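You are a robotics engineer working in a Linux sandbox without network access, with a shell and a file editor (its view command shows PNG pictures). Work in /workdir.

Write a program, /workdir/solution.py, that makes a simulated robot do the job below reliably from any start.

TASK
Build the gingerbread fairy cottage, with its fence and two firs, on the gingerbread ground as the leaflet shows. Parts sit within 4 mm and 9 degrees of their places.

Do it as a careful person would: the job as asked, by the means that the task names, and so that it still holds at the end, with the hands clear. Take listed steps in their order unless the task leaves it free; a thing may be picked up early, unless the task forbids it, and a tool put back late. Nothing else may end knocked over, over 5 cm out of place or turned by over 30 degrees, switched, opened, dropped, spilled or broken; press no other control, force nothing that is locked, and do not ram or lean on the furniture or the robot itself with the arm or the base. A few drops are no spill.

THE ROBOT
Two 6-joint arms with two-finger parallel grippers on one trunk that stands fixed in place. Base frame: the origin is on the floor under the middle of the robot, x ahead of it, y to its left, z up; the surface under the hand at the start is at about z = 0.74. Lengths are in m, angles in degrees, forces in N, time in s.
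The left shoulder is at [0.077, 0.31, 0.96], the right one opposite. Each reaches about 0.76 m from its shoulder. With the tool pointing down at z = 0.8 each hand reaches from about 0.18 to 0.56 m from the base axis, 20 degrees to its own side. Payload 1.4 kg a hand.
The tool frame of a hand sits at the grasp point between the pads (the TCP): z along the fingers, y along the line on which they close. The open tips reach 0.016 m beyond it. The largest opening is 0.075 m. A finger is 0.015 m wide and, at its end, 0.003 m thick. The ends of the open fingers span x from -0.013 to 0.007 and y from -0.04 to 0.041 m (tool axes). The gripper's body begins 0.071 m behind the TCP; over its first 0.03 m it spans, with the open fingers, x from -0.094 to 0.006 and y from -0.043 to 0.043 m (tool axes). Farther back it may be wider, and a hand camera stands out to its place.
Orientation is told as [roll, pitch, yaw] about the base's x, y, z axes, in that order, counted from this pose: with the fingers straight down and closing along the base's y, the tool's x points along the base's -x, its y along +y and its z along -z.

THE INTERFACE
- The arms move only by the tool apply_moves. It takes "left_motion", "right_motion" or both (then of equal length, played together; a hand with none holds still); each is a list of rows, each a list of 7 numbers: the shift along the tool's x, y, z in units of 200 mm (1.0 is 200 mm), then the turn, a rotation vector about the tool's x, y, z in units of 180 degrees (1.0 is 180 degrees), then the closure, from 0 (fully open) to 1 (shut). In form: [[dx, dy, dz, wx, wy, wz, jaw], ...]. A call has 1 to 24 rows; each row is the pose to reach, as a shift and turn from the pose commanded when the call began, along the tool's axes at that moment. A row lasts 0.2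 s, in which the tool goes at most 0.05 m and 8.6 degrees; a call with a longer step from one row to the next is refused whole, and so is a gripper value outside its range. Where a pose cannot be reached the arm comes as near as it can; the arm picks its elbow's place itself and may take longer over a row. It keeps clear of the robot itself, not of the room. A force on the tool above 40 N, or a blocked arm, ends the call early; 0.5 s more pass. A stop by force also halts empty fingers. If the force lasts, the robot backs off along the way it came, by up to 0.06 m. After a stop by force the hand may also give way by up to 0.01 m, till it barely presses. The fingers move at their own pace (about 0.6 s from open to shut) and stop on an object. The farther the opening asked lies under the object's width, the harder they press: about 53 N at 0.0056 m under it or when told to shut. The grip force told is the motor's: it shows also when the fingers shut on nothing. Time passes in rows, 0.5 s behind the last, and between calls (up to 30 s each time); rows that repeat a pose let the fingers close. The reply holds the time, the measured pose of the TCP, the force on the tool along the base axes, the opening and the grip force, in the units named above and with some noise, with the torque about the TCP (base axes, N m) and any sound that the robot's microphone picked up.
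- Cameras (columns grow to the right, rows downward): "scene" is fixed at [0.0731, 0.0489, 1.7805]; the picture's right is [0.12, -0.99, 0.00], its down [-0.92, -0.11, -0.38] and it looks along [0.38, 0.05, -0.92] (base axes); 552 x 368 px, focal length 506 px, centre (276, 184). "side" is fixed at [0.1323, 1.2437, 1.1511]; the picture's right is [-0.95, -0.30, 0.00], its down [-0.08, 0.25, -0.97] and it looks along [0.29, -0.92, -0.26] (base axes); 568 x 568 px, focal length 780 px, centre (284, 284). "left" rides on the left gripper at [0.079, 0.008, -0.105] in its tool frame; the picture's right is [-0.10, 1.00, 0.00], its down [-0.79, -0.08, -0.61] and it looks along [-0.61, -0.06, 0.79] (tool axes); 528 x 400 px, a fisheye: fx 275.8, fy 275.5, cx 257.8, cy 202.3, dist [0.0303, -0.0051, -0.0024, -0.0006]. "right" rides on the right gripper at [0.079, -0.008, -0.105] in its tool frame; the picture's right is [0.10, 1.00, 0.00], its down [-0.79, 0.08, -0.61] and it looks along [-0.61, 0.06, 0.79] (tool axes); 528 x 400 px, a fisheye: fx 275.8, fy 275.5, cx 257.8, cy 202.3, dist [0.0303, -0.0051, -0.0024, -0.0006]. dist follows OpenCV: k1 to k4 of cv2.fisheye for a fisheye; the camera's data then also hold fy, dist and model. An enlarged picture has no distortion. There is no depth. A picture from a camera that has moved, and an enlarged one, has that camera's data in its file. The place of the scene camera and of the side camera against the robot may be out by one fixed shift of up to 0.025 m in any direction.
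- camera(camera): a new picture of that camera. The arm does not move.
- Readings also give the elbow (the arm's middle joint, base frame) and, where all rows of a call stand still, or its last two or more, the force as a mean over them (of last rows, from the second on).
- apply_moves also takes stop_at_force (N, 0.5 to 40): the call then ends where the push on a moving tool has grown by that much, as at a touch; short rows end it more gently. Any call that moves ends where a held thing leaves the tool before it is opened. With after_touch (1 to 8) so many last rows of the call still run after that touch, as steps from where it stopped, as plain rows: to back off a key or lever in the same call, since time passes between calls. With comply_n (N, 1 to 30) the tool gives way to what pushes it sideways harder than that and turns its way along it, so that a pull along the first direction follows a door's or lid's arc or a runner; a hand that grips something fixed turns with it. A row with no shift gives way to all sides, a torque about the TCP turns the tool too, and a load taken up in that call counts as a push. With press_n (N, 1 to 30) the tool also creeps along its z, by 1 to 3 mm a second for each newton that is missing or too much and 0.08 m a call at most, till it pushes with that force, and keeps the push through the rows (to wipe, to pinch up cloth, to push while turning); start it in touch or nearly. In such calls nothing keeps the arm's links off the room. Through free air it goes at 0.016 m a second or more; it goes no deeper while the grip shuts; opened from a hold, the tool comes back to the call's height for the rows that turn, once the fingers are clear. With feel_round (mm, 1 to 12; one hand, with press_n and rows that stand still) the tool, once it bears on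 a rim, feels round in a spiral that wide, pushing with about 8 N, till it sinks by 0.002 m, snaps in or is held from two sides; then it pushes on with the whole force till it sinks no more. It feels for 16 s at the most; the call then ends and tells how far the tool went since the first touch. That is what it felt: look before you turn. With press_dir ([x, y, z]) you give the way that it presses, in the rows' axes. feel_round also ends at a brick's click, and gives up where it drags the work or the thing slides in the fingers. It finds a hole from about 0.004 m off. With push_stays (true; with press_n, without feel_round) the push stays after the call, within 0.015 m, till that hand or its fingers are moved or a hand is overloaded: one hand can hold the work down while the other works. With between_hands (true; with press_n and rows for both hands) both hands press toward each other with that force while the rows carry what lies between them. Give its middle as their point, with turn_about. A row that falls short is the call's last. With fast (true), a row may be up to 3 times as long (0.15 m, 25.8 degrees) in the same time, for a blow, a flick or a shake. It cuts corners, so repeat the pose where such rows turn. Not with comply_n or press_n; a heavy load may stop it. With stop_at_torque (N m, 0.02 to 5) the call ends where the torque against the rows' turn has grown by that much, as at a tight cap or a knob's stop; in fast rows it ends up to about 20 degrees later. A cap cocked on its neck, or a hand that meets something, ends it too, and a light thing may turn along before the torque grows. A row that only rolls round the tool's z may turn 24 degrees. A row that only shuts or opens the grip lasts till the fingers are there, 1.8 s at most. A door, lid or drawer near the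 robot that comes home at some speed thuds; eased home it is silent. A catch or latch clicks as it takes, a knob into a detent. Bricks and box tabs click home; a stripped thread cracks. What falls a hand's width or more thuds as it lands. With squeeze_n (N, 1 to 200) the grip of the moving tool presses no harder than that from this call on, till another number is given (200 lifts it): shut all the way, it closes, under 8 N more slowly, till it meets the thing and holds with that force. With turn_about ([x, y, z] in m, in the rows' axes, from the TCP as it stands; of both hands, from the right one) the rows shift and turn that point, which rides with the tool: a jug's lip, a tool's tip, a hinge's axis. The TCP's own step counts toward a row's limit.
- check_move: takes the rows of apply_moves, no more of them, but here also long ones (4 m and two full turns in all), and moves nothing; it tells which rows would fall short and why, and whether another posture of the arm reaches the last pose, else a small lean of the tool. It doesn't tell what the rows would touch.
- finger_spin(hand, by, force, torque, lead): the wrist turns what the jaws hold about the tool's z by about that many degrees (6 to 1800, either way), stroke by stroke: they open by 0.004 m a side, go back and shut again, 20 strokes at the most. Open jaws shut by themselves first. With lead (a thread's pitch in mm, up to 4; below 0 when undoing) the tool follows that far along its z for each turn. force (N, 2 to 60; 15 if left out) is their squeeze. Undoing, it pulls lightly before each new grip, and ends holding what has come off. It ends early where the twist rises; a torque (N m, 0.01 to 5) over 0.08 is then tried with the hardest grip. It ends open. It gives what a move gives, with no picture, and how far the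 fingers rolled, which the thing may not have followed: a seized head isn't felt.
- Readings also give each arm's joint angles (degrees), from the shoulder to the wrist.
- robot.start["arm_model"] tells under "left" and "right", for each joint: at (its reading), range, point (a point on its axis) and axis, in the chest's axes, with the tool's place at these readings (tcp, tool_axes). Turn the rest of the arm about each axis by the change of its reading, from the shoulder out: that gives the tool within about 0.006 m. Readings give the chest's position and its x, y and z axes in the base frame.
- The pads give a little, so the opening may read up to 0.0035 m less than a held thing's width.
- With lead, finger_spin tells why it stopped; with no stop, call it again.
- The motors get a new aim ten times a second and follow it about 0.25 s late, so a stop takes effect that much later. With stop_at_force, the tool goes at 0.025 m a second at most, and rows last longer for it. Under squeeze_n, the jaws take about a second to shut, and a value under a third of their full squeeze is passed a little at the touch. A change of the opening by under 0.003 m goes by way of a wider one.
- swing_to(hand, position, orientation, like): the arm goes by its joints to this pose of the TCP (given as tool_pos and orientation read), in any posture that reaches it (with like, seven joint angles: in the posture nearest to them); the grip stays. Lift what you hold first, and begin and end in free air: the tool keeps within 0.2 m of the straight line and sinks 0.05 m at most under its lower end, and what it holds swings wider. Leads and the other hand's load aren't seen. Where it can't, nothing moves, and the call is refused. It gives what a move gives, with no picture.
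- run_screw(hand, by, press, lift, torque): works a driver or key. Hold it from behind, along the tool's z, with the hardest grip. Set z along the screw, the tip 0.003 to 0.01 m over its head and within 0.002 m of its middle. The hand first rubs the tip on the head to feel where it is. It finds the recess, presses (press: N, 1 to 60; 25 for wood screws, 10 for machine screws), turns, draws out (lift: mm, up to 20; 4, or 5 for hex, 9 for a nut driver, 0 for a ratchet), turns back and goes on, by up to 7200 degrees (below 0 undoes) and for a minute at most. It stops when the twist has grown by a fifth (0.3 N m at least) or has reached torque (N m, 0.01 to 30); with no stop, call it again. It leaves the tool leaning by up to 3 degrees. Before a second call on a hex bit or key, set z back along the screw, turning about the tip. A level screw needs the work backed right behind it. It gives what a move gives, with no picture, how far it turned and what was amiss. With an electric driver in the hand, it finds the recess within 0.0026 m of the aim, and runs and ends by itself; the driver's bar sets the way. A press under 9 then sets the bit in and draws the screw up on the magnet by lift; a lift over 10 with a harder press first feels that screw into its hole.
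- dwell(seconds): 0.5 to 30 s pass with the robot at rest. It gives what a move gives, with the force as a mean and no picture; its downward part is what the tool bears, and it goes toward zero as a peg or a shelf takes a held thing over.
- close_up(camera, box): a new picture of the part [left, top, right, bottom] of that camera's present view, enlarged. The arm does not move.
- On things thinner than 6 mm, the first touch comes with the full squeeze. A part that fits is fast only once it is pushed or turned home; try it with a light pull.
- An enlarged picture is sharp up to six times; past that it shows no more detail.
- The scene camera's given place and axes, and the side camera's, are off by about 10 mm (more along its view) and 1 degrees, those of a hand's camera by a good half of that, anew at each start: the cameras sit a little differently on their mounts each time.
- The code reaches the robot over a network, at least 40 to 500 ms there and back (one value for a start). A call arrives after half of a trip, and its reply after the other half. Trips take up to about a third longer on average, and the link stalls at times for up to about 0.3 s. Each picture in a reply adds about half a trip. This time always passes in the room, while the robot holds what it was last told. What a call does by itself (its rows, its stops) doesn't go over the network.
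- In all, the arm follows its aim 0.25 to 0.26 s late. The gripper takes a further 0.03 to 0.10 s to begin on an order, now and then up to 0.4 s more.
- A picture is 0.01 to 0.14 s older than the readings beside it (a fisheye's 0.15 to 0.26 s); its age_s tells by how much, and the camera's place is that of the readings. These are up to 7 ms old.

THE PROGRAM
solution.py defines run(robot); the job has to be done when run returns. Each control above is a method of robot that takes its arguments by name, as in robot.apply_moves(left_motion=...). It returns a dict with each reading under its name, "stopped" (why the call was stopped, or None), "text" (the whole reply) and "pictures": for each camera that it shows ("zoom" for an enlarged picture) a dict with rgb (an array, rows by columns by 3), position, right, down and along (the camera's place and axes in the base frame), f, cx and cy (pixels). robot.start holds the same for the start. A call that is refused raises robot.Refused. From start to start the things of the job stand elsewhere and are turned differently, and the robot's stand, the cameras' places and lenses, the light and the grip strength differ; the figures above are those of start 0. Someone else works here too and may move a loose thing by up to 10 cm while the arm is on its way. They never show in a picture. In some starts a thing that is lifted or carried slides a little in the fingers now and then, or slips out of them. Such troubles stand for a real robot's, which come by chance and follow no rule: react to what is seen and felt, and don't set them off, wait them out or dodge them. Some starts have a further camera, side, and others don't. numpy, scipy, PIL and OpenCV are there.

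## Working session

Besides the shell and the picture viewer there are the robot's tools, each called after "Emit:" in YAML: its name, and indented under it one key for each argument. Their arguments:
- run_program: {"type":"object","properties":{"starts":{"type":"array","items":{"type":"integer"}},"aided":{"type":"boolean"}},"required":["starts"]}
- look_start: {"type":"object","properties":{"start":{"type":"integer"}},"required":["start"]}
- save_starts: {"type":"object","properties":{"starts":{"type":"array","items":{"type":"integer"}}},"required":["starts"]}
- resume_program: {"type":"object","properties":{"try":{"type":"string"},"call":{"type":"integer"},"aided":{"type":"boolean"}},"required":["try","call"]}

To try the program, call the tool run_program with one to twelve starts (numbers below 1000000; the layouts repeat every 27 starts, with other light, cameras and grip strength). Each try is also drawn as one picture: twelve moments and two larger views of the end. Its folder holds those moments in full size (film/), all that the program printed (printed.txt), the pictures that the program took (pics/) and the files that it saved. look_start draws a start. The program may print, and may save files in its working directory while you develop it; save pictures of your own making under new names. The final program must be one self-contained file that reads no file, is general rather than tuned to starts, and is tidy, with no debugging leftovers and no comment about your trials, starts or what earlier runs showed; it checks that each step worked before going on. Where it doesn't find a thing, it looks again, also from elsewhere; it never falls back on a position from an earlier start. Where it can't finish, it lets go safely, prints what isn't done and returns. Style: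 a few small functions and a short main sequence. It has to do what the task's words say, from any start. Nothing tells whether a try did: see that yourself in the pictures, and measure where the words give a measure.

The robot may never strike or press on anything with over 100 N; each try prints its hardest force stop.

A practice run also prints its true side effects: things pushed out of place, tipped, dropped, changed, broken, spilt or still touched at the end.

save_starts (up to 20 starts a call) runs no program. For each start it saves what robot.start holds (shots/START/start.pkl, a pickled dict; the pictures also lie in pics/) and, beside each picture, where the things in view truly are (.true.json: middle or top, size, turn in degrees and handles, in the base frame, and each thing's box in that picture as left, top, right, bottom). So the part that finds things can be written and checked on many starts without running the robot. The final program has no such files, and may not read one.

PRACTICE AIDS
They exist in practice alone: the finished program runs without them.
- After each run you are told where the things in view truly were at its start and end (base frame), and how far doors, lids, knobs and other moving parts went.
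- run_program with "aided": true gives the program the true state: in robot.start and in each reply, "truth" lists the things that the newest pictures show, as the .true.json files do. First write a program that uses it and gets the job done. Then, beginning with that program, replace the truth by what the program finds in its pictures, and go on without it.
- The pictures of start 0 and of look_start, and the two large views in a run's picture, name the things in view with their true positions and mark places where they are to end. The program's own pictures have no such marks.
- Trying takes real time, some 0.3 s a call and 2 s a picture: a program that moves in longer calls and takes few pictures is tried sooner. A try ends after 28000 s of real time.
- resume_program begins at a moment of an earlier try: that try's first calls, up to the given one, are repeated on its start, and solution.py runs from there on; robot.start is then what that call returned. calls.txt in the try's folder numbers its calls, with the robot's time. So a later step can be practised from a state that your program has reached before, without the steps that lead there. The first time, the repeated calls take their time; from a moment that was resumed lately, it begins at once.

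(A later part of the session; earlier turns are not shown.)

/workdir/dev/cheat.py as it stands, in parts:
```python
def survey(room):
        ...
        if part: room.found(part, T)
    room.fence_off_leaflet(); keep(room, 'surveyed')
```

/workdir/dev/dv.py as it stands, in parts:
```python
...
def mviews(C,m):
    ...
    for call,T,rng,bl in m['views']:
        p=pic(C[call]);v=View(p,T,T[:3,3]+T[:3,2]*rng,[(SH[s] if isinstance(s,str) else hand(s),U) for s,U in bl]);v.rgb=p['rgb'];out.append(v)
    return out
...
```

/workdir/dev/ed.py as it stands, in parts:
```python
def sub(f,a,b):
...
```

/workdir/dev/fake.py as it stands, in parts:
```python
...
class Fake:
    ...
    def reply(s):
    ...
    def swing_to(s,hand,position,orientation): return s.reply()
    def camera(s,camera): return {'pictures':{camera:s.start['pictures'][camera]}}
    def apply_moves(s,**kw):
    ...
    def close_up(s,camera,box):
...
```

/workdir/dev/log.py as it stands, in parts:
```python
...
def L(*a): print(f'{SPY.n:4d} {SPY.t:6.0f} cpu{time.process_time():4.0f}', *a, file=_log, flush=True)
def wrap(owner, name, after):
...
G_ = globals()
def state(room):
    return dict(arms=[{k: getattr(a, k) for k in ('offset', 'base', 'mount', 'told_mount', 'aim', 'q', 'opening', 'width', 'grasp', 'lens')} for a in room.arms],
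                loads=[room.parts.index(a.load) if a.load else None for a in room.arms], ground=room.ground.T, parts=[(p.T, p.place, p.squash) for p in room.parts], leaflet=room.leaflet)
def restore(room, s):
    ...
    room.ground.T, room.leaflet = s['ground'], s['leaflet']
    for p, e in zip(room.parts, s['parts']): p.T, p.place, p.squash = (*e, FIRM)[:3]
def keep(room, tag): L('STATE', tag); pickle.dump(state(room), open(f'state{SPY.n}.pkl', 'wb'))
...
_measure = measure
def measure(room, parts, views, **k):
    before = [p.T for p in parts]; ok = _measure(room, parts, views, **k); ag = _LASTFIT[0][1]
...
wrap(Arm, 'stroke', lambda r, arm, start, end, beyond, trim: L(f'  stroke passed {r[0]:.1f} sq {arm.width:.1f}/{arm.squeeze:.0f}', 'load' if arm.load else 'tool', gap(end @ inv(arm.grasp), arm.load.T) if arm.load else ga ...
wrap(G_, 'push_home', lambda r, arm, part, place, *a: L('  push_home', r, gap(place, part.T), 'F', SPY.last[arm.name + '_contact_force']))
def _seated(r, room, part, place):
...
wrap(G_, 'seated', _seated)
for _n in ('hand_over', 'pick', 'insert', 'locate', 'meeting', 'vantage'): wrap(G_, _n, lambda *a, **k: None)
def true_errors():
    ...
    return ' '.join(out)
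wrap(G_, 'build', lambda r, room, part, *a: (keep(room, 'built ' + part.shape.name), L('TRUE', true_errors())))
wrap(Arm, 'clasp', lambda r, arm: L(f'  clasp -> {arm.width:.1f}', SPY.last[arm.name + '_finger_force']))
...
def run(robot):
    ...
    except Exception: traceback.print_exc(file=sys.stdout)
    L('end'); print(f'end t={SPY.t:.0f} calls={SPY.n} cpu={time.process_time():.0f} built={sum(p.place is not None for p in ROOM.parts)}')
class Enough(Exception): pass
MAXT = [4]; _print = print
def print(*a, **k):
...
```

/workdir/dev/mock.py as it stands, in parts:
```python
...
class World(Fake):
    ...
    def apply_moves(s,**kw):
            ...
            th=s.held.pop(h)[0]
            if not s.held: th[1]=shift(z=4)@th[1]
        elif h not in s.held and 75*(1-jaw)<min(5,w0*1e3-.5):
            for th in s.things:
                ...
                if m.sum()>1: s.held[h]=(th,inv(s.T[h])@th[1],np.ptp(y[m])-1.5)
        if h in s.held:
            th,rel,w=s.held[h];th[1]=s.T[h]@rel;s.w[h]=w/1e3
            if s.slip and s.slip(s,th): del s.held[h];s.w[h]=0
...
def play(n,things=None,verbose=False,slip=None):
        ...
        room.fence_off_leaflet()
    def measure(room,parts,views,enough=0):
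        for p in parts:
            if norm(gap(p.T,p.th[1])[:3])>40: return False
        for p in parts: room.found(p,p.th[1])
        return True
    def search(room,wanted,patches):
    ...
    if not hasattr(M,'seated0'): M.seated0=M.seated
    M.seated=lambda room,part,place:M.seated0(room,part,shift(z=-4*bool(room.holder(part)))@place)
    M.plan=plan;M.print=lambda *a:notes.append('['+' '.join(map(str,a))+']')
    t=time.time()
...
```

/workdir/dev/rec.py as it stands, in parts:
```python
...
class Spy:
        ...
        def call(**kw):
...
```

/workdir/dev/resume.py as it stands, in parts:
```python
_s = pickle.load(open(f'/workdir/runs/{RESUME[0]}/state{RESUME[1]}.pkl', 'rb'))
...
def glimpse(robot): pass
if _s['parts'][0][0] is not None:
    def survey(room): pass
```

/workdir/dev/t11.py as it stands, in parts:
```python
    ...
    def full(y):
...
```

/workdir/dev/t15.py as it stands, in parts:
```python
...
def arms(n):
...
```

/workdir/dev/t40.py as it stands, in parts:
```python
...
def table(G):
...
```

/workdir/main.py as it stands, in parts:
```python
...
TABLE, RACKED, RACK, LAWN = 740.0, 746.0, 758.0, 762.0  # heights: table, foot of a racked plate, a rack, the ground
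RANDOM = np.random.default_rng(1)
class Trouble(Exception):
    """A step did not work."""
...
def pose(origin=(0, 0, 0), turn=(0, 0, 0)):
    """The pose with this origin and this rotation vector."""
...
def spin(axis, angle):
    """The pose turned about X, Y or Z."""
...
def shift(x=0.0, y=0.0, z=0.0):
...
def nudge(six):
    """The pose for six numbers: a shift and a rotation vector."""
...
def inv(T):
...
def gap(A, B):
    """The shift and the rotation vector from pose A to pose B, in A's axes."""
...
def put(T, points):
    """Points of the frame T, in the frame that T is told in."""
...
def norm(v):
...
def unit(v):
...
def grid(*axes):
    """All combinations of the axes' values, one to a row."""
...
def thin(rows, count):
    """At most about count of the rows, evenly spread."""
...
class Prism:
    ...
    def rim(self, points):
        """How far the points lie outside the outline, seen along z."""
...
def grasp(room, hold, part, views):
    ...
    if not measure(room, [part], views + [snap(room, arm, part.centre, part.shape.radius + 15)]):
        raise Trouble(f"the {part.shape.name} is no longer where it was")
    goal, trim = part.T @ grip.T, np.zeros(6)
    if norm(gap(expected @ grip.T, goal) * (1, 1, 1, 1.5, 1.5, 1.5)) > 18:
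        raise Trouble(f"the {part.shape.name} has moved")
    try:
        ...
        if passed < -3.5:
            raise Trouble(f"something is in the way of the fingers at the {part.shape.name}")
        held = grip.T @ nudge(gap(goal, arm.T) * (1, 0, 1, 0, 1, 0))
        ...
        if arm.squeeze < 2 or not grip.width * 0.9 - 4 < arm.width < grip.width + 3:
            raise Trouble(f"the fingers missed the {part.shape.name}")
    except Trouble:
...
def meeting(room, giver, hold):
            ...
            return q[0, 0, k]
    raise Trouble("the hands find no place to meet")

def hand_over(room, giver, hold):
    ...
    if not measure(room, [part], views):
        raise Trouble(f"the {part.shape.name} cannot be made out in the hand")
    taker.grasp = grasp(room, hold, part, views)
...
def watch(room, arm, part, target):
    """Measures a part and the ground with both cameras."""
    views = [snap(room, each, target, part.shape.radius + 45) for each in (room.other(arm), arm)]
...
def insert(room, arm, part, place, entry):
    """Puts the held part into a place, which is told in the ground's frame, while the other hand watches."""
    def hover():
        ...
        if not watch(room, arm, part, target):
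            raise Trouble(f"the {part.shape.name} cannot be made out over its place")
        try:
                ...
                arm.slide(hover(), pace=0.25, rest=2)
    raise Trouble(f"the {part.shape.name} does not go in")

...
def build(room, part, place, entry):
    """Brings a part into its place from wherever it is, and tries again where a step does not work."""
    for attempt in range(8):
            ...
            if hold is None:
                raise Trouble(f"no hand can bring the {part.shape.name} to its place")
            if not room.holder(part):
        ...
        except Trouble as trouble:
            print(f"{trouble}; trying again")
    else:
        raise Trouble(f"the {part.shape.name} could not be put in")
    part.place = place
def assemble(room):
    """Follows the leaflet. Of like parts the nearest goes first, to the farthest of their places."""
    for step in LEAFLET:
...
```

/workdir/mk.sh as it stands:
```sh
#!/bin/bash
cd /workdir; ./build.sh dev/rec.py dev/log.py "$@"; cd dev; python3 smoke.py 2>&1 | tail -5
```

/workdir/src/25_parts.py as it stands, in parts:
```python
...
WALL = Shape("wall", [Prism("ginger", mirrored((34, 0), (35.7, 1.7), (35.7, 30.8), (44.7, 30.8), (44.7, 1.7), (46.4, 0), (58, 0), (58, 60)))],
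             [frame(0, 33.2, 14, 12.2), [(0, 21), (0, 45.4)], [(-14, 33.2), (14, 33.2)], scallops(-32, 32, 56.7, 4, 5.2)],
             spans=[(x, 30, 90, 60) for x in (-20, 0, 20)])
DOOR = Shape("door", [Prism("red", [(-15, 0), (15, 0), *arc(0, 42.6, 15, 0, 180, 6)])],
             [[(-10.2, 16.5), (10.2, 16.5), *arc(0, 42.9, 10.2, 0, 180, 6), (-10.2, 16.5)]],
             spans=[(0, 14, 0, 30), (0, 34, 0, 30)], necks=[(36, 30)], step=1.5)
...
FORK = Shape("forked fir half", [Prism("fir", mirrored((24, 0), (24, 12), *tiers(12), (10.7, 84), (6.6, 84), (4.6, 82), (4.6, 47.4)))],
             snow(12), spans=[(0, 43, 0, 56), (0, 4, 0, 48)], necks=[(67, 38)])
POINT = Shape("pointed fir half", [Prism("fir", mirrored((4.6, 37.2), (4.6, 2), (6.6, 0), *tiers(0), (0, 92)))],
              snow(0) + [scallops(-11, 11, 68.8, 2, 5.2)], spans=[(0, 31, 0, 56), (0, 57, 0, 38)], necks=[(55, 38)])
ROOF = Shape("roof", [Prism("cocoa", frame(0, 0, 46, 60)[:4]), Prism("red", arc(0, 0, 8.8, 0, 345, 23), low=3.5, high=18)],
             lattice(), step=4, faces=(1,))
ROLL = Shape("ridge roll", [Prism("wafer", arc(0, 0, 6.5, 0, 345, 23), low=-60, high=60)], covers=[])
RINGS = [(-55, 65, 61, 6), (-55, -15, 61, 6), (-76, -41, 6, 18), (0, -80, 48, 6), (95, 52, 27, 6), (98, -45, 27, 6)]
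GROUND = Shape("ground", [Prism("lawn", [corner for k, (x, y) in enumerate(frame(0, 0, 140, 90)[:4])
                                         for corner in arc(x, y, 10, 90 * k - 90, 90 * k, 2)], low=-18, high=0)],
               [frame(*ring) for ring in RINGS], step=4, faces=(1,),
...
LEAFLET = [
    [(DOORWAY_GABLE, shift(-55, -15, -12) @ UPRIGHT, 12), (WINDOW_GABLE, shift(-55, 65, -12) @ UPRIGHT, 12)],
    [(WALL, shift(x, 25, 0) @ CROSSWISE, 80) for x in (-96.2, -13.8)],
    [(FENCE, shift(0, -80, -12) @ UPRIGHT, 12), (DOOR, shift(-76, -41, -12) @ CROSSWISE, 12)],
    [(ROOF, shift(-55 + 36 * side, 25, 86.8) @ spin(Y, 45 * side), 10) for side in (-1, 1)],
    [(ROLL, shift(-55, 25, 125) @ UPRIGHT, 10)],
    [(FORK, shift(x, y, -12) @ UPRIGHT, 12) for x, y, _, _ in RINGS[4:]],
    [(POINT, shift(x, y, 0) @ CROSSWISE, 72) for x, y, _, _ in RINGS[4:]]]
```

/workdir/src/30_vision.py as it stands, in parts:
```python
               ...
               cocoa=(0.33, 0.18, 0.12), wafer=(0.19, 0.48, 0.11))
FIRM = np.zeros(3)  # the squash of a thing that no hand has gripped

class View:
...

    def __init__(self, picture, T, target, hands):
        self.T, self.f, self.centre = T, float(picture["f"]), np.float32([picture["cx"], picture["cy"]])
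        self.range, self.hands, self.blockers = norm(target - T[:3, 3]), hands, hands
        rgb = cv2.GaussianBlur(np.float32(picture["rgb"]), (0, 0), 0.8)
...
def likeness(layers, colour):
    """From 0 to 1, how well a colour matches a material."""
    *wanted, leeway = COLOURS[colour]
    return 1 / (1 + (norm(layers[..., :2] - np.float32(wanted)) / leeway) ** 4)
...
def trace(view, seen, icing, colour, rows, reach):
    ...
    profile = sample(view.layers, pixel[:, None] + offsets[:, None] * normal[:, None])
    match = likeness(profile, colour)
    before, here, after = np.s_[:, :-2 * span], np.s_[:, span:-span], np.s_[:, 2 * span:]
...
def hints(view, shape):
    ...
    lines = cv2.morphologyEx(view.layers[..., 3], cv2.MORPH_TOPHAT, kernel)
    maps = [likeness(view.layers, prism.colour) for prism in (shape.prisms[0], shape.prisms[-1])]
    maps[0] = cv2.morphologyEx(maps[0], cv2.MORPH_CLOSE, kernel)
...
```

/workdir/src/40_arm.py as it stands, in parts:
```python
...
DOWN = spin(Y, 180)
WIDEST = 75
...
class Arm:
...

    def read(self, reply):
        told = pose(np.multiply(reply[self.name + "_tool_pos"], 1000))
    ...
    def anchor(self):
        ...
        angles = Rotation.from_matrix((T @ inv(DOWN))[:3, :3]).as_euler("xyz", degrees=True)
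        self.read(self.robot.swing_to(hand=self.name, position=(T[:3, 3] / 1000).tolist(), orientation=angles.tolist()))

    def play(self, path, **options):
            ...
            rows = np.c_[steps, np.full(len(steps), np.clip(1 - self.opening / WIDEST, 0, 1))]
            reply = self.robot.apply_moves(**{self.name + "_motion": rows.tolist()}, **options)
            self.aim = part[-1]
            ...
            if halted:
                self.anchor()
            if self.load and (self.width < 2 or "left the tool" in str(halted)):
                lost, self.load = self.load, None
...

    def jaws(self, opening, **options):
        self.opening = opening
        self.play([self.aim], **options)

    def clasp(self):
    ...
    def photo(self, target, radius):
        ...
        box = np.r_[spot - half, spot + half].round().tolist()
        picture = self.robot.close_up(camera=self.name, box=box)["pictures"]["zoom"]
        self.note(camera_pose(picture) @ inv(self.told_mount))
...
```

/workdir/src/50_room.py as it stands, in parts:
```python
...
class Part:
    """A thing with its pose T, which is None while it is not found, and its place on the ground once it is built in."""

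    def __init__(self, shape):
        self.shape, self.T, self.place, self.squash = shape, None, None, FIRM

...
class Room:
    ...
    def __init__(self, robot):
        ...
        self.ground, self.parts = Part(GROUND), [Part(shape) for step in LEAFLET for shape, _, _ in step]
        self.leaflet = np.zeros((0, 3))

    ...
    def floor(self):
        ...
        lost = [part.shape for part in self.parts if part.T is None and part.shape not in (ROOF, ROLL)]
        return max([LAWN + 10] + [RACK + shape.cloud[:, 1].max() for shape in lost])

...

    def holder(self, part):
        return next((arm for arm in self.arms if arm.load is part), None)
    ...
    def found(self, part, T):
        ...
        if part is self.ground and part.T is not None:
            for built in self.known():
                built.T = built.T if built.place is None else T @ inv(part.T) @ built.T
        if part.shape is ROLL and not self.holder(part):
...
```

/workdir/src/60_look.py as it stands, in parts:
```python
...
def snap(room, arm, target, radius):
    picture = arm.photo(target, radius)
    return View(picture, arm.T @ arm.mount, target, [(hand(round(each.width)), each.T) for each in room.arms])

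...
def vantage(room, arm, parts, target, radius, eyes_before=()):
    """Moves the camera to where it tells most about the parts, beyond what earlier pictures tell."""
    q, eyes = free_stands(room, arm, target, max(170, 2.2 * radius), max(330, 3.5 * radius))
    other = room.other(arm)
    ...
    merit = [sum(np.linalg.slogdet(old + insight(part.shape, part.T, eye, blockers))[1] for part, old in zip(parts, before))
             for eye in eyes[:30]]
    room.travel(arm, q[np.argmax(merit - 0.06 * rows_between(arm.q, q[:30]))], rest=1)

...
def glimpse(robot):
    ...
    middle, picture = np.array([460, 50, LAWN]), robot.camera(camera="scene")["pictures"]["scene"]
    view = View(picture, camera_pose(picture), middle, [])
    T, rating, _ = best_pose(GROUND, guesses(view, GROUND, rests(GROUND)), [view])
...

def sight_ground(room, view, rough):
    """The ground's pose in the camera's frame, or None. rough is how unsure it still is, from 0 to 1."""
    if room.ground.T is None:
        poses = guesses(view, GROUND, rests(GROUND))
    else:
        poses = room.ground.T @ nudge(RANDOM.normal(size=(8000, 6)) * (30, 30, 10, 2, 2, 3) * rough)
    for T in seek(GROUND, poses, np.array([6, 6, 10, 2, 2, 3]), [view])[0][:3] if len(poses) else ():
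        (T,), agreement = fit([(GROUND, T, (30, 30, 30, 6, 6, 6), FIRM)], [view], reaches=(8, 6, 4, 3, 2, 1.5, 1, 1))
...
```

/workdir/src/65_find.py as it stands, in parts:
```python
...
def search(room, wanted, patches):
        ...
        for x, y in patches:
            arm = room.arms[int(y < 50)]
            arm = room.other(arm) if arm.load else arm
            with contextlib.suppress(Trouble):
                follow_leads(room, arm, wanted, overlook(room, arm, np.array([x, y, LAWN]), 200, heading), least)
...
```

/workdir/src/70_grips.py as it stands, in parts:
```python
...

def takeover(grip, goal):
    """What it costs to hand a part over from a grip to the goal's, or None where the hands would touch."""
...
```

View /workdir/v/a.png

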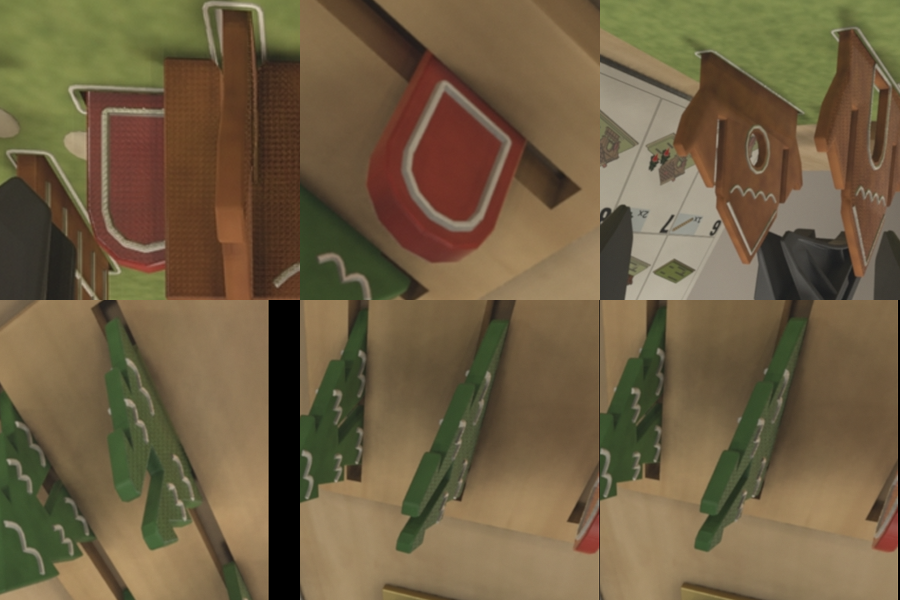

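```bash
cd /workdir && python3 - <<'E'
exec(open('dev/ed.py').read())
# ---- vision: colours come with the view
f='src/30_vision.py'
sub(f,"FIRM = np","DENTED = dict(COLOURS, red=(0.64, 0.19, 0.24), fir=(-0.17, 0.44, 0.18))  # the same once fingers have left their mark\nFIRM = np")
sub(f,"def __init__(self, picture, T, target, hands):","def __init__(self, picture, T, target, hands=(), colours=COLOURS):")
sub(f,"self.range, self.hands, self.blockers = norm(target - T[:3, 3]), hands, hands","self.range, self.colours = norm(target - T[:3, 3]), colours\n        self.hands = self.blockers = list(hands)")
sub(f,"*wanted, leeway = COLOURS[colour]","*wanted, leeway = colour")
sub(f,"match = likeness(profile, colour)","match = likeness(profile, view.colours[colour])")
sub(f,"likeness(view.layers, prism.colour)","likeness(view.layers, view.colours[prism.colour])")
sub('src/25_parts.py',"low=-18, high=0","low=-15.5, high=0")
sub('src/25_parts.py',"@ UPRIGHT, 10)],\n    [(FORK","@ UPRIGHT, 12)],\n    [(FORK")
# ---- arm
f='src/40_arm.py'
sub(f,'''    def read(self, reply):''','''    def call(self, control, **arguments):
        try:
            return getattr(self.robot, control)(**arguments)
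        except self.robot.Refused as refusal:
            raise Trouble(f"the {self.name} arm refused: {refusal}") from refusal

    def read(self, reply):''')
sub(f,'self.robot.swing_to(hand=','self.call("swing_to", hand=')
sub(f,'self.robot.apply_moves(**{','self.call("apply_moves", **{')
sub(f,'self.robot.close_up(camera','self.call("close_up", camera')
sub(f,'''                self.anchor()
            if self.load and (self.width < 2 or "left the tool" in str(halted)):''','''                self.read(self.call("dwell", seconds=2))
                self.anchor()
            if self.load and self.width < 2.5:''')
sub(f,'''    def jaws(self, opening, **options):
        self.opening = opening
        self.play([self.aim], **options)
''','''    def jaws(self, opening, rows=1):
        self.opening = opening
        self.play([self.aim] * rows)
''')
# ---- room
f='src/50_room.py'
sub(f,'''"""A thing with its pose T, which is None while it is not found, and its place on the ground once it is built in."""''','''"""A thing with its pose T, which is None while it is not found, and the place and entry that it is given."""''')
sub(f,"self.shape, self.T, self.place, self.squash = shape, None, None, FIRM","self.shape, self.T, self.squash = shape, None, FIRM\n        self.place, self.entry, self.built = None, 0, False")
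sub(f,"self.leaflet = np.zeros((0, 3))","self.leaflet, self.colours = np.zeros((0, 3)), COLOURS")
sub(f,'''            for built in self.known():
                built.T = built.T if built.place is None else T @ inv(part.T) @ built.T''','''            for other in self.known():
                other.T = T @ inv(part.T) @ other.T if other.built else other.T''')
sub(f,"return max([LAWN + 10] +","return max([LAWN + 7] +")
sub(f,'''    def holder(self, part):''','''    def free_arm(self, y):
        """The arm for that side of the table, or the other if it holds something."""
        arm = self.arms[int(y < 40)]
        return self.other(arm) if arm.load else arm

    def holder(self, part):''')
# ---- looking
f='src/60_look.py'
sub(f,"for each in room.arms])","for each in room.arms], room.colours)")
sub(f,"camera_pose(picture), middle, [])","camera_pose(picture), middle)")
sub(f,"q, eyes = free_stands(room, arm, target, max(170, 2.2 * radius), max(330, 3.5 * radius))","q, eyes = free_stands(room, arm, target, max(170, 2.2 * radius), max(330, 3.5 * radius), 200)")
sub(f,"for eye in eyes[:30]]","for eye in thin(eyes, 45)]")
sub(f,"room.travel(arm, q[np.argmax(merit - 0.06 * rows_between(arm.q, q[:30]))], rest=1)","q = thin(q, 45)\n    room.travel(arm, q[np.argmax(merit - 0.04 * rows_between(arm.q, q))], rest=1)")
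between(f,'def sight_ground','    for T in seek','''def sight_ground(room, view, rough):
    """The ground's pose in the camera's frame, or None. rough is how unsure it is, from 0 to 1, or None for anywhere."""
    if room.ground.T is None or rough is None:
        poses = guesses(view, GROUND, rests(GROUND))
    else:
        poses = room.ground.T @ nudge(RANDOM.normal(size=(8000, 6)) * (30, 30, 10, 2, 2, 3) * rough)
''')
f='src/65_find.py'
sub(f,'''            arm = room.arms[int(y < 50)]
            arm = room.other(arm) if arm.load else arm
''','''            arm = room.free_arm(y)
''')
between(f,'def measure(',None,'''def level(T):
    """The pose of the ground, made to lie flat on the table."""
    return shift(T[0, 3], T[1, 3], LAWN) @ spin(Z, np.degrees(np.arctan2(T[1, 0], T[0, 0])))


def measure(room, parts, views):
    """Fits the parts to the views, as the last camera sees them, seeking round about if need be. Tells if all agree."""
    poses, views = [level(part.T) if part is room.ground else part.T for part in parts], masked(room, views, but=parts)
    doubts = [(6, 6, 2, 0.12, 0.12, 3) if part is room.ground else (6, 6, 6, 4, 4, 4) for part in parts]
    for _ in range(2):
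        fitted, agreement = fit([(part.shape, T, off, part.squash) for part, T, off in zip(parts, poses, doubts)], views)
        best = np.sort(agreement)[:, -2:]
        agreed = (best[:, -1] > 0.4) & (best[:, 0] > 0.2)
        if agreed.all():
            for part, T in zip(parts, fitted):
                room.found(part, T)
            return True
        for k in np.nonzero(~agreed)[0]:
            spread = (25, 25, 2, 1, 1, 6) if parts[k] is room.ground else (9, 9, 9, 9, 9, 9)
            middle = pose(parts[k].shape.middle)
            about = parts[k].T @ middle @ nudge(RANDOM.normal(size=(20000, 6)) * spread) @ inv(middle)
            poses[k] = seek(parts[k].shape, about, np.full(6, 3.0), views)[0][0]
    return False


def examine(room, arm, parts, views, least=1, wanted=lambda: True):
    """Measures the parts in at least so many views; the arm adds pictures from new places until they show what is wanted."""
    while not (len(views) >= least and measure(room, parts, views) and wanted()):
        if len(views) == least + 2:
            return False
        target, radius = parts[0].centre, parts[0].shape.radius + 23 * len(parts)
        vantage(room, arm, parts, target, radius, [view.T[:3, 3] for view in views])
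        views.insert(0, snap(room, arm, target, radius))
    return True


def locate_ground(room):
    """Measures the ground, and looks for it if it has been moved. Gives the views that show it."""
    arm, views = room.free_arm(room.ground.T[1, 3]), []
    if examine(room, arm, [room.ground], views):
        return views
    for heading in 0, 60, -60, 30, -30:
        view = overlook(room, arm, room.ground.T[:3, 3], 240, heading)
        seen = sight_ground(room, view, None)
        if seen is not None:
            room.found(room.ground, view.T @ seen)
            return [view]
    raise Trouble("the ground is not to be found")


def search_again(room, part):
    """Searches for a part that is not where it was, and for the loose ones round it, which may have gone with it."""
    spot = part.centre[:2]
    last = {other: other.T for other in room.known() if other is part or
            not other.built and not room.holder(other) and norm(other.centre[:2] - spot) < 190}
    for other in last:
        other.T = None
    with contextlib.suppress(Trouble):
        search(room, list(last), sorted([tuple(spot)] + PATCHES, key=lambda patch: norm(patch - spot)))
    missing = [other for other in last if other.T is None]
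    for other in missing:
        other.T = last[other]
    if part in missing:
        raise Trouble(f"the {part.shape.name} is not to be found")


def locate(room, part):
    """Measures a part that no hand holds, with the ground if it stands on it. Gives the views that show it."""
    for again in False, True:
        if again:
            search_again(room, part)
        on_ground = norm(part.centre - put(room.ground.T @ part.place, part.shape.middle[None])[0]) < 35
        parts, views = [part] + [room.ground] * bool(on_ground), []
        if examine(room, room.free_arm(part.centre[1]), parts, views, least=len(parts)):
            return views
    raise Trouble(f"the {part.shape.name} cannot be made out")


def survey(room):
    """Finds all the parts."""
    search(room, room.parts, PATCHES)
    room.fence_off_leaflet()
    room.colours = DENTED


''')
# ---- planning
f='src/70_grips.py'
between(f,'def takeover',None,'''def takeover(grip, goal, least=5):
    """What it costs to hand a part over from a grip to the goal's, or None where the hands would come too near."""
    between = inv(grip.T) @ goal.grip.T
    space = hand(grip.opening).distance(put(between, hand(goal.grip.opening).cloud)).min()
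    return 4 + between[2, 2] + 12 / space if space > least else None


def headroom(room, part):
    """How far a part has to be raised to come free."""
    heights = np.arange(5, 100, 5)
    space = keeps_off(part.shape, pose(np.outer(heights, Z)) @ part.T, room.things(but=[part]))
    if part.built and space.min() < -2.5:
        raise Trouble(f"another part rests on the {part.shape.name}")
    return max(35, heights[space < 3].max(initial=0) + 10)


def plan(room, part, whim):
    """The first of the holds that bring a part to its place, or None. whim adds chance to the choice."""
    holder, ways, plans = room.holder(part), grips(part.shape), []
    if holder:
        ways = ways + [holder.grip]
        starts = {(holder, ways[-1]): 0}
    else:
        starts = {(hold.arm, hold.grip): hold.cost for hold in holds(room, part, part.T, headroom(room, part), ways)}
    goals = [hold for twin in twins(part.shape, part.place) for hold in holds(room, part, room.ground.T @ twin, part.entry + HOVER, ways)]
    for goal in goals:
        goal.cost += 12 * (goal.grip.width > 20 and part.shape is not POINT)  # a plate held by its edges swings
    for swaps in range(3):
        for goal in goals:
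            goal.cost += goal.grip.cost + whim * RANDOM.random()
        plans += [(goal.cost + starts[goal.arm, goal.grip], goal) for goal in goals if (goal.arm, goal.grip) in starts]
        if swaps == 2 or not starts or any(cost < 14 + 10 * swaps for cost, _ in plans):
            return min(plans, key=lambda item: item[0], default=(0, None))[1]
        takers, goals = sorted(goals, key=lambda goal: goal.cost), []
        for arm in room.arms:
            choice = [goal for goal in takers if goal.arm is not arm and goal.grip in grips(part.shape)][:20]
            for grip in ways:
                options = [(cost + goal.cost, k) for k, goal in enumerate(choice) if (cost := takeover(grip, goal))]
                if options:
                    goals.append(Hold(arm, grip, min(options)[0], choice[min(options)[1]]))


''')
E
cat > src/80_work.py <<'E'
# ---------------------------------------------------------------- handling the parts

def let_go(room, arm, grip):
    """Opens the fingers a little for the part to settle between them, then as far as there is room, and draws them back."""
    arm.load = None
    arm.play([arm.q])
    away = arm.T @ shift(z=-grip.back - 3)
    obstacles = np.r_[room.things(), room.limbs(room.other(arm))]
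    roomy = [wide for wide in (28, 38, 50) if keeps_off(hand(wide), np.array([arm.T, away]), obstacles).min() > 6]
    arm.jaws(max(arm.opening, min(grip.width + 4, WIDEST)), rows=4)
    arm.jaws(max([grip.opening] + roomy))
    arm.slide(away, pace=0.25, rest=1)


def approach(room, arm, grip, part, views, within=np.eye(4)):
    """Brings the open hand to a part, looks once more and puts the fingers round it. Gives the tool's pose on the part."""
    expected = part.T @ within @ grip.T
    arm.opening = grip.opening
    room.travel(arm, arm.solve(part.T @ within @ grip.away), rest=1)
    if not measure(room, [part], views + [snap(room, arm, part.centre, part.shape.radius + 15)]):
        raise Trouble(f"the {part.shape.name} is no longer where it was")
    goal, trim = part.T @ within @ grip.T, np.zeros(6)
    if norm(gap(expected, goal) * (1, 1, 1, 1.5, 1.5, 1.5)) > 18:
        raise Trouble(f"the {part.shape.name} has moved")
    arm.slide(goal @ shift(z=-grip.back))
    try:
        arm.slide(goal @ shift(z=-12), pace=0.25)
        for _ in range(3):
            passed, miss = arm.stroke(goal @ shift(z=-10), goal, 1.5, trim)
            if passed > -1.5 and norm(gap(goal, arm.T)[:2]) < 2:
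                break
            trim += 0.8 * miss
        if passed < -3.5:
            raise Trouble(f"something is in the way of the fingers at the {part.shape.name}")
    except Trouble:
        arm.slide(goal @ shift(z=-grip.back), pace=0.25)
        raise
    return grip.T @ nudge(gap(goal, arm.T) * (1, 0, 1, 0, 1, 0))


def grasp(room, hold, part, views):
    arm, grip = hold.arm, hold.grip
    held = approach(room, arm, grip, part, views)
    arm.clasp()
    part.squash = np.maximum(part.squash, np.eye(3)[np.abs(held[:3, 1]).argmax()] * max(1.8 / grip.width, 0.04))
    if not max(grip.width * 0.9 - 4, 2.5) < arm.width < grip.width + 3:
        let_go(room, arm, grip)
        raise Trouble(f"the fingers missed the {part.shape.name}")
    arm.load, arm.grasp, part.built = part, held, False


def pick(room, hold, part, views):
    arm, rise = hold.arm, headroom(room, part)
    room.park(room.other(arm))
    grasp(room, hold, part, views)
    arm.slide(shift(z=rise) @ arm.tool(arm.aim), pace=0.25)


def meeting(room, giver, hold):
    """A posture of the giver in which the other arm can take the part over, and its weight does not twist the grip."""
    part, taker = giver.load, hold.arm
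    turns = Rotation.random(30000, RANDOM.integers(1000)).as_rotvec(degrees=True)
    middles = RANDOM.uniform((260, -120, 880), (500, 160, 1020), (30000, 3))
    poses = pose(middles, turns) @ pose(-part.shape.middle)
    q = np.array([[arm.solve(poses @ grip.T), arm.solve(poses @ grip.away)] for arm, grip in ((giver, giver.grip), (taker, hold.grip))])
    tool = poses @ giver.grasp
    lever = np.cross(middles - tool[:, :3, 3], tool[:, :3, 1])[:, 2]
    cost = strain(q).max(1).sum(0) + rows_between(giver.q, q[0, 0]) / 20 + rows_between(taker.q, q[1, 0]) / 40 + abs(lever) / 20
    obstacles = room.things(but=[part])
    for k in np.argsort(cost)[:40]:
        between = norm(giver.balls(q[0, 0, k])[:, None] - taker.balls(q[1, 0, k])).min()
        space = min(room.clearance(giver, q[0, :, k], obstacles).min(), room.clearance(taker, q[1, :, k], obstacles).min())
        if cost[k] < 100 and between > 120 and space > 25:
            return q[0, 0, k]
    raise Trouble("the hands find no place to meet")


def hand_over(room, giver, hold):
    part, taker = giver.load, hold.arm
    room.park(taker)
    room.travel(giver, meeting(room, giver, hold), rest=1)
    views = [snap(room, giver, part.centre, part.shape.radius + 15)]
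    if not examine(room, taker, [part], views, least=2):
        raise Trouble(f"the {part.shape.name} cannot be made out in the hand")
    if not takeover(giver.grip, hold, least=1):
        raise Trouble(f"the {part.shape.name} has shifted in the hand")
    grasp(room, hold, part, views)
    let_go(room, giver, giver.grip)


def set_down(room, arm):
    """Lays what a hand holds on a free spot of the table, as flat as the grip allows."""
    part, turns = arm.load, Rotation.random(20000, RANDOM.integers(1000)).as_rotvec(degrees=True)
    poses = pose(RANDOM.uniform((220, -400, 0), (520, 450, 0), (20000, 3)), turns) @ pose(-part.shape.middle)
    heights = TABLE + 10 - put(poses, thin(part.shape.cloud, 80))[..., 2].min(1)
    poses[:, 2, 3] += heights
    q = arm.solve(np.stack([poses @ arm.grasp, poses @ arm.grip.away, shift(z=50) @ poses @ arm.grasp], 1))
    cost, obstacles = strain(q).max(1) + heights / 5, room.things(but=[part])
    taken = np.r_[obstacles[:, :2], put(room.ground.T, GROUND.cloud)[:, :2]][::5]
    for k in np.argsort(cost)[:np.sum(cost < 100)]:
        free = norm(taken - put(poses[k], part.shape.middle[None])[0, :2]).min() > part.shape.radius + 35
        if free and room.clearance(arm, q[k], obstacles, hand(arm.grip.opening)).min() > 3:
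            room.travel(arm, q[k, 2])
            arm.slide(poses[k] @ arm.grasp, pace=0.25, rest=1)
            return let_go(room, arm, arm.grip)
    raise Trouble(f"no free spot for the {part.shape.name}")


# ---------------------------------------------------------------- putting the parts in

def twin_of(room, part, T):
    """Of a part's place and its twin, the one that is nearer to the pose T."""
    return min(twins(part.shape, part.place), key=lambda twin: norm(gap(room.ground.T @ twin, T)[3:]))


def offset(room, part, point):
    """How a point of the part lies off its place, and how the part is turned, in the place's axes."""
    off = gap(room.ground.T @ twin_of(room, part, part.T) @ pose(point), part.T @ pose(point))
    off[5] *= part.shape is not ROLL
    return off


def seated(room, part):
    """Whether a part sits well within the limits. A plate cannot be far out along its slot, nor too deep in it."""
    off = offset(room, part, part.shape.middle)
    if part.shape not in (ROOF, ROLL):
        off[:2] *= 0.5, 1 if off[1] > 0 else 0.5
    elif part.shape is ROLL and room.holder(part):
        off[:2] *= 1, 0.3
    return norm(off[:3]) < 3 and norm(off[3:]) < 5


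def leaning(room, part):
    """Whether a plate has its foot down in its slot, however it leans."""
    off = offset(room, part, (0, 6, 0))
    return part.shape not in (ROOF, ROLL) and norm(off[:3] * (0.5, 1, 0.7)) < 3.5 and norm(off[4:]) < 5 and abs(off[3]) < 30


def start_in(arm, part, goal, aside, trim):
    """Dabs a plate lightly at the mouth of its slot, and tells if it went in.

    A tab goes with one corner first, well inside the slot, and is then drawn to the slot's end.
    """
    mouth = shift(z=part.entry) @ goal @ shift(z=aside)
    first = mouth
    if part.place[2, 3] < 0:
        foot = part.shape.prisms[0].loops[0]
        half = foot[foot[:, 1] == 0, 0].max()
        first = mouth @ shift(half - 1.5) @ spin(Z, -min(np.degrees(2.2 / half), 3.5)) @ shift(-half)
    arm.slide(shift(z=10) @ first @ arm.grasp)
    _, miss = arm.stroke(shift(z=9) @ first @ arm.grasp, first @ arm.grasp, 4, trim)
    trim += 0.6 * miss
    if first is not mouth:
        steps = nudge(np.array([(3.5, -4, 0, 0, 0, 0), (3.5, -4.5, 0, 0, 0, 0), (3, -5.5, 0, 0, 0, 0)]))
        arm.play(arm.solve(first @ steps @ arm.grasp) + trim)
    return (first - part.T)[2, 3] > 2.5


def push_home(arm, part, goal, trim):
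    """Lowers a plate in stages, with a little circling that grows where it sticks. Tells if it got down."""
    height, sway = part.entry - 5, 1.2
    while sway < 5:
        heights = np.linspace(height, max(height - 14, -4), 9)[1:]
        turn = np.arange(8) * np.pi / 2.5
        circling = np.c_[np.cos(turn), np.sin(turn), np.zeros(8)] * sway * np.linspace(1.5, 0, 8)[:, None].clip(0, 1)
        arm.play(arm.solve(goal @ pose(circling[:, [0, 2, 1]] + np.outer(heights, Y)) @ arm.grasp) + trim)
        over = (part.T - goal)[2, 3]
        if heights[-1] == -4 and over < 2:
            return True
        height, sway = (height, sway + 1.8) if over > heights[-1] + 5.9 else (heights[-1], sway)
    return False


def lay_on(arm, part, goal, trim):
    """Lowers a roof into its hooks, or the roll to just over the ridge, where the fingers would meet the roofs."""
    end = shift(z=3 * (part.shape is ROLL)) @ goal @ arm.grasp
    arm.slide(shift(z=part.entry) @ end)
    for _ in range(4):
        passed, miss = arm.stroke(shift(z=part.entry - 1) @ end, end, 2, trim)
        if norm((arm.T - end)[:2, 3]) < 1.5:
            break
        trim += 0.6 * miss
    return passed > -2.5


def watch(room, arm, part, wanted=lambda: True):
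    """Measures a part and the ground with both cameras."""
    observer, radius = room.other(arm), part.shape.radius + 46
    target = (part.centre + put(room.ground.T @ part.place, part.shape.middle[None])[0]) / 2
    return examine(room, observer, [part, room.ground], [snap(room, each, target, radius) for each in (observer, arm)], 2, wanted)


def insert(room, arm, part, place):
    """Puts the held part into a place, which is told in the ground's frame, while the other hand watches."""
    observer, trim = room.other(arm), np.zeros(6)
    room.park(observer)
    hover = shift(z=part.entry + HOVER) @ room.ground.T @ place @ arm.grasp
    room.travel(arm, arm.solve(hover))
    arm.bound = np.array([hover, room.ground.T @ place @ arm.grasp, room.ground.T @ place @ arm.grip.away])
    try:
        target = put(room.ground.T @ place, part.shape.middle[None])[0] + (0, 0, part.entry / 2)
        vantage(room, observer, [part, room.ground], target, part.shape.radius + 46, [(arm.T @ arm.mount)[:3, 3]])
        for aside in 0, 0, 0.8, -0.8, 0, 1.5, -1.5:
            if not watch(room, arm, part):
                raise Trouble(f"the {part.shape.name} cannot be made out over its place")
            goal = room.ground.T @ place
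            try:
                if part.shape in (ROOF, ROLL):
                    down = lay_on(arm, part, goal, trim)
                else:
                    down = start_in(arm, part, goal, aside, trim) and push_home(arm, part, goal, trim)
                if down and watch(room, arm, part, lambda: seated(room, part)):
                    let_go(room, arm, arm.grip)
                    return watch(room, arm, part, lambda: seated(room, part))
            finally:
                if arm.load:
                    arm.slide(shift(z=(hover - arm.tool(arm.aim))[2, 3]) @ arm.tool(arm.aim), pace=0.25, rest=2)
    finally:
        arm.bound = arm.bound[:0]
    raise Trouble(f"the {part.shape.name} does not go in")


def straighten(room, part, views):
    """Sets a leaning plate upright, with fingers that close round it but do not grip it."""
    place = twin_of(room, part, part.T)
    ways = [Grip(part.shape, grip.T, width, grip.cost + 30 / width - grip.T[1, 3] / 15)
            for grip in grips(part.shape) if grip.width == 7 for width in (20, 38, 60)]
    found = holds(room, Part(part.shape), room.ground.T @ place, 0, ways)
    if not found:
        raise Trouble(f"no hand can set the {part.shape.name} upright")
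    hold = min(found, key=lambda hold: hold.cost + hold.grip.cost + RANDOM.random())
    room.park(room.other(hold.arm))
    approach(room, hold.arm, hold.grip, room.ground, views, within=place)
    for opening in np.linspace(hold.grip.opening, 9.5, 4)[1:]:
        hold.arm.jaws(opening, rows=2)
    part.T = room.ground.T @ place
    let_go(room, hold.arm, Grip(part.shape, hold.grip.T, 7))


def carry_in(room, part, views, whim):
    """Takes a part up, hands it over as need be and puts it in. Tells if it sits."""
    hold = plan(room, part, whim)
    if hold is None:
        if room.holder(part):
            set_down(room, room.holder(part))
        raise Trouble(f"no hand can bring the {part.shape.name} to its place")
    if not room.holder(part):
        pick(room, hold, part, views)
    while isinstance(hold.then, Hold):
        hand_over(room, hold.arm, hold.then)
        hold = hold.then
    return insert(room, hold.arm, part, twin_of(room, part, hold.then))


def build(room, part, attempts=10):
    """Brings a part into its place from wherever it is, and tries again where a step does not work."""
    for attempt in range(attempts):
        try:
            if attempt:
                locate_ground(room)
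            held = room.holder(part)
            views = [] if held else locate(room, part)
            if not held and not seated(room, part) and leaning(room, part):
                straighten(room, part, views)
            elif not held and seated(room, part) or carry_in(room, part, views, whim=min(attempt, 3)):
                part.built = True
                return
        except Trouble as trouble:
            print(f"{trouble}; trying again")
    raise Trouble(f"the {part.shape.name} could not be put in")


# ---------------------------------------------------------------- the job

def hooks(way):
    """Grips on the ground with one finger in a slot and the other in the air, to pull it along the way (its own axes)."""
    found = []
    for x, y, *halves in RINGS:
        slot, half = shift(x, y, -8) @ spin(Z, 90 * np.argmax(halves)), max(halves) - 17
        lengthwise = way @ slot[:3, 0]
        for spot in np.linspace(-half, half, 5) if abs(lengthwise) < 0.45 else [half * np.sign(lengthwise)]:
            pin = slot @ shift(spot)
            cost = abs(np.cross(pin[:3, 3], way)[2]) / 15 - pin[:3, 3] @ way / 40
            for flip, side, lean in grid((0, 180), (1, -1), (-15, 0, 15)):
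                T = pin @ spin(Z, flip) @ spin(Y, lean) @ DOWN @ spin(X, 14 * side) @ shift(0, -side * 38, -16)
                found.append(Grip(GROUND, T, WIDEST, cost + abs(lean) / 15 - 3 * T[:3, 2] @ way))
    return found


def wanted_pull(room):
    """The shift that brings the ground's far edge within easy reach, as far as no part lies in the way."""
    T = room.ground.T
    far = put(T, grid((-160, 160), (-110, 110), (0,)))[:, 0].max() - 560
    pull = np.array([-far, np.clip(50 - T[1, 3], -0.4 * far, 0.4 * far), 0])
    shares = np.linspace(0, 1, 21)
    points = put(inv(pose(np.outer(shares, pull)) @ T), room.things()[len(room.leaflet):, :3])
    space = box_distance(points[..., :2], (-160, -110), (160, 110)).min(1)
    return pull * shares[np.cumprod(space > min(25, space[0] - 3)).sum() - 1]


def draw_ground_near(room):
    """Pulls the ground nearer, with a finger in one of its slots, if the hands could not reach all over it."""
    for _ in range(4):
        pull = wanted_pull(room)
        if pull[0] > -30:
            return
        with contextlib.suppress(Trouble):
            views = locate_ground(room)
            found = holds(room, room.ground, room.ground.T, 0, hooks(unit(pull) @ room.ground.T[:3, :3]))
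            if not found:
                return
            hold = min(found, key=lambda hold: hold.cost + hold.grip.cost + 0.5 * RANDOM.random())
            arm = hold.arm
            room.park(room.other(arm))
            approach(room, arm, hold.grip, room.ground, views)
            start, end = arm.T, pose(pull) @ arm.T
            try:
                for _ in range(4):
                    arm.slide(pose((end - arm.T)[:3, 3] * (1, 1, 0)) @ arm.tool(arm.aim), pace=0.1, rest=2)
                    if (end - arm.T)[:3, 3] @ unit(pull) < 8:
                        break
            finally:
                room.found(room.ground, pose((arm.T - start)[:3, 3] * (1, 1, 0)) @ room.ground.T)
                arm.play([arm.q] * 2)
                arm.slide(arm.T @ shift(z=-35), pace=0.25)
        locate_ground(room)


def secure(room, parts):
    """Checks parts that are built in and mends them. One that cannot be mended but is still in stays as it is."""
    for part in parts:
        try:
            build(room, part, attempts=4)
        except Trouble:
            if not part.built:
                raise
            print(f"The {part.shape.name} may not sit well.")


def assemble(room):
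    """Follows the leaflet. Of like parts the nearest goes first, to the farthest of their places."""
    for step in LEAFLET:
        if step[0][0] is step[-1][0]:
            step = sorted(step, key=lambda item: -(room.ground.T @ item[1])[0, 3])
        for shape, place, entry in step:
            part = min((part for part in room.parts if part.shape is shape and part.place is None), key=lambda part: part.centre[0])
            part.place, part.entry = place, entry
            secure(room, [other for other in room.parts if other.built and other.shape is not WALL and
                          shape.distance(put(inv(place) @ other.place, other.shape.cloud)).min() < 3])
            build(room, part)
    secure(room, [part for part in room.parts if part.shape is not WALL])


def run(robot):
    room = Room(robot)
    try:
        for arm in room.arms:
            arm.anchor()
            room.park(arm)
        learn_arms(room, glimpse(robot))
        survey(room)
        draw_ground_near(room)
        assemble(room)
    except Trouble as trouble:
        print(f"Stopped because {trouble}. Not built in:", ", ".join(part.shape.name for part in room.parts if not part.built))
    for arm in room.arms:
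        with contextlib.suppress(Trouble):
            if arm.load:
                set_down(room, arm)
            room.park(arm)
E
python3 - <<'E'
exec(open('dev/ed.py').read())
f='dev/log.py'
sub(f,"parts=[(p.T, p.place, p.squash) for p in room.parts]","parts=[{k: v for k, v in vars(p).items() if k not in ('shape', 'th')} for p in room.parts], colours=room.colours")
sub(f,"    for p, e in zip(room.parts, s['parts']): p.T, p.place, p.squash = (*e, FIRM)[:3]","    room.colours = s['colours']\n    for p, e in zip(room.parts, s['parts']): vars(p).update(e)")
between(f,"wrap(G_, 'push_home'","for _n in",'''for _n in ('push_home', 'start_in', 'lay_on'):
    wrap(G_, _n, lambda r, arm, part, goal, *a, _n=_n: L('  ' + _n, r, gap(goal, part.T), 'F', SPY.last[arm.name + '_contact_force']))
def _seated(r, room, part):
    off = offset(room, part, part.shape.middle)
    if norm(off[:3]) < 60: L('seated', part.shape.name, r, off)
wrap(G_, 'seated', _seated)
wrap(G_, 'straighten', lambda r, room, part, v: L('straightened', part.shape.name))
wrap(G_, 'wanted_pull', lambda r, room: L('pull', r, room.ground.T[:2, 3], round(np.degrees(np.arctan2(room.ground.T[1, 0], room.ground.T[0, 0])))))
wrap(G_, 'draw_ground_near', lambda r, room: keep(room, 'drawn'))
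wrap(G_, 'let_go', lambda r, room, arm, g: L('  let_go', arm.name, round(arm.opening)))
''')
sub(f,"('hand_over', 'pick', 'insert', 'locate', 'meeting', 'vantage')","('approach', 'meeting', 'vantage', 'locate_ground', 'search_again', 'set_down')")
sub(f,"wrap(G_, 'build', lambda r, room, part, *a: (keep(room, 'built ' + part.shape.name), L('TRUE', true_errors())))","wrap(G_, 'carry_in', lambda r, room, part, *a, **k: L('TRUE', true_errors()))\nwrap(G_, 'build', lambda r, room, part, **k: keep(room, ('checked ' if k else 'built ') + part.shape.name))")
sub(f,"sum(p.place is not None for p in ROOM.parts)}')","sum(p.built for p in ROOM.parts)}', true_errors())")
sub(f,"MAXT = [4]","MAXT = [7]")
sub('dev/resume.py',"if _s['parts'][0][0] is not None:\n    def survey(room): pass","""if _s['parts'][0]['T'] is not None:
    def survey(room): pass
if any(p['built'] for p in _s['parts']):
    def draw_ground_near(room): pass
    LEAFLET_ALL = LEAFLET; _assemble = assemble
    def assemble(room):
        global LEAFLET
        for s in (WALL, DOOR, POINT): grips(s)
        for p in room.parts: p.place = p.place if p.built else None
        LEAFLET = [st for st in ([i for i in step if not any(p.built and p.shape is i[0] and np.allclose(p.place, i[1]) for p in room.parts)] for step in LEAFLET_ALL) if st]
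        _assemble(room)""")
sub('dev/cheat.py',"room.fence_off_leaflet();","room.fence_off_leaflet(); room.colours = DENTED;")
sub('dev/dv.py',"for s,U in bl]);v.rgb","for s,U in bl],DENTED);v.rgb")
f='dev/mock.py'
sub(f,"def measure(room,parts,views,enough=0):","def measure(room,parts,views):")
sub(f,"    M.seated=lambda room,part,place:M.seated0(room,part,shift(z=-4*bool(room.holder(part)))@place)\n","""    def seated(room,part):
        T=part.T
        if norm(offset(room,part,part.shape.middle)[:3])<8: return True
        return M.seated0(room,part)
    M.seated=seated
    if not hasattr(M,'pull0'): M.pull0=M.wanted_pull
    def pull(room):
        r=M.pull0(room);notes.append(f'pull{r[:2].round()}');return r
    M.wanted_pull=pull
""")
sub(f,"            if not s.held: th[1]=shift(z=4)@th[1]\n","            if not s.held and th[0] not in (ROOF,ROLL): th[1]=shift(z=4)@th[1]\n")
sub(f,"        if h in s.held:\n","""        g=[t for t in s.things if t[0] is GROUND][0];tip=lambda T:put(T,grid((0,),(-39,39),(16,)))
        low=tip(T0)[:,2].argmin()
        if w0>.07 and tip(T0)[low,2]<757 and tip(s.T[h])[low,2]<757 and GROUND.prisms[0].rim(put(inv(g[1]),tip(T0)[low][None]))[0]<0 and norm((s.T[h]-T0)[:2,3])>6: g[1]=pose((s.T[h]-T0)[:3,3]*(1,1,0))@g[1]
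        if h in s.held:
""")
sub(f,"        for p in parts: room.found(p,p.th[1])\n        return True","        for p in parts: room.found(p,p.th[1])\n        return True")
sub('dev/fake.py',"    def camera(s,","    def dwell(s,seconds): return s.reply()\n    def camera(s,")
E
./mk.sh; cd dev; (timeout 560 python3 mock.py 2 8 > m1.txt 2>&1 &  timeout 560 python3 mock.py 0 4 > m2.txt 2>&1; wait); cut -c1-600 m1.txt m2.txt
```

```text
end t=46 calls=17 cpu=4 built=0 
2 robot 1137s calls 620 pics 174 cpu 85s {} pull[-144.  -58.] pull[-0. -0.] door:L72(16) wind:L72(17) wall:L7(3) [the wall does not go in; trying again] wall:L7(4) wall:L7(5) wall:L7(6) wall:L7(3) wall:L7(5) wall:L7(4) [Stopped because the wall could not be put in. Not built in: wall, wall, fence, door, roof, roof, ridge roll, forked fir half, forked fir half, pointed fir half, pointed fir half]
8 robot 1201s calls 658 pics 183 cpu 63s {} pull[-22.  -9.] door:L7(1) wind:L7(1) wall:L7(3) [the wall does not go in; trying again] wall:L7(4) wall:L7(5) wall:L7(6) wall:L7(5) wall:L7(6) wall:L7(3) wall:L7(6) wall:L7(4) [Stopped because the wall could not be put in. Not built in: wall, fence, door, roof, roof, ridge roll, forked fir half, forked fir half, pointed fir half, pointed fir half]
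0 robot 866s calls 532 pics 95 cpu 165s {} pull[-85. -27.] pull[-0. -0.] door:L7(2) wind:L7R7(8) wall:L7(3) fenc:R7(1) door:R7(4) roof:L18R7(7) [the fingers missed the roof; trying again] roof:L18R7(9) roof:L18R7(8) roof:L18R7(9) roof:L18R7(8) [Stopped because the roof could not be put in. Not built in: roof, roof, ridge roll, forked fir half, forked fir half, pointed fir half, pointed fir half]
4 robot 187s calls 84 pics 27 cpu 22s {} pull[-25.   0.] door:L72(17) wind:none [no hand can bring the window gable to its place; trying again] [Stopped because the window gable could not be put in. Not built in: window gable, wall, wall, fence, door, roof, roof, ridge roll, forked fir half, forked fir half, pointed fir half, pointed fir half]
```

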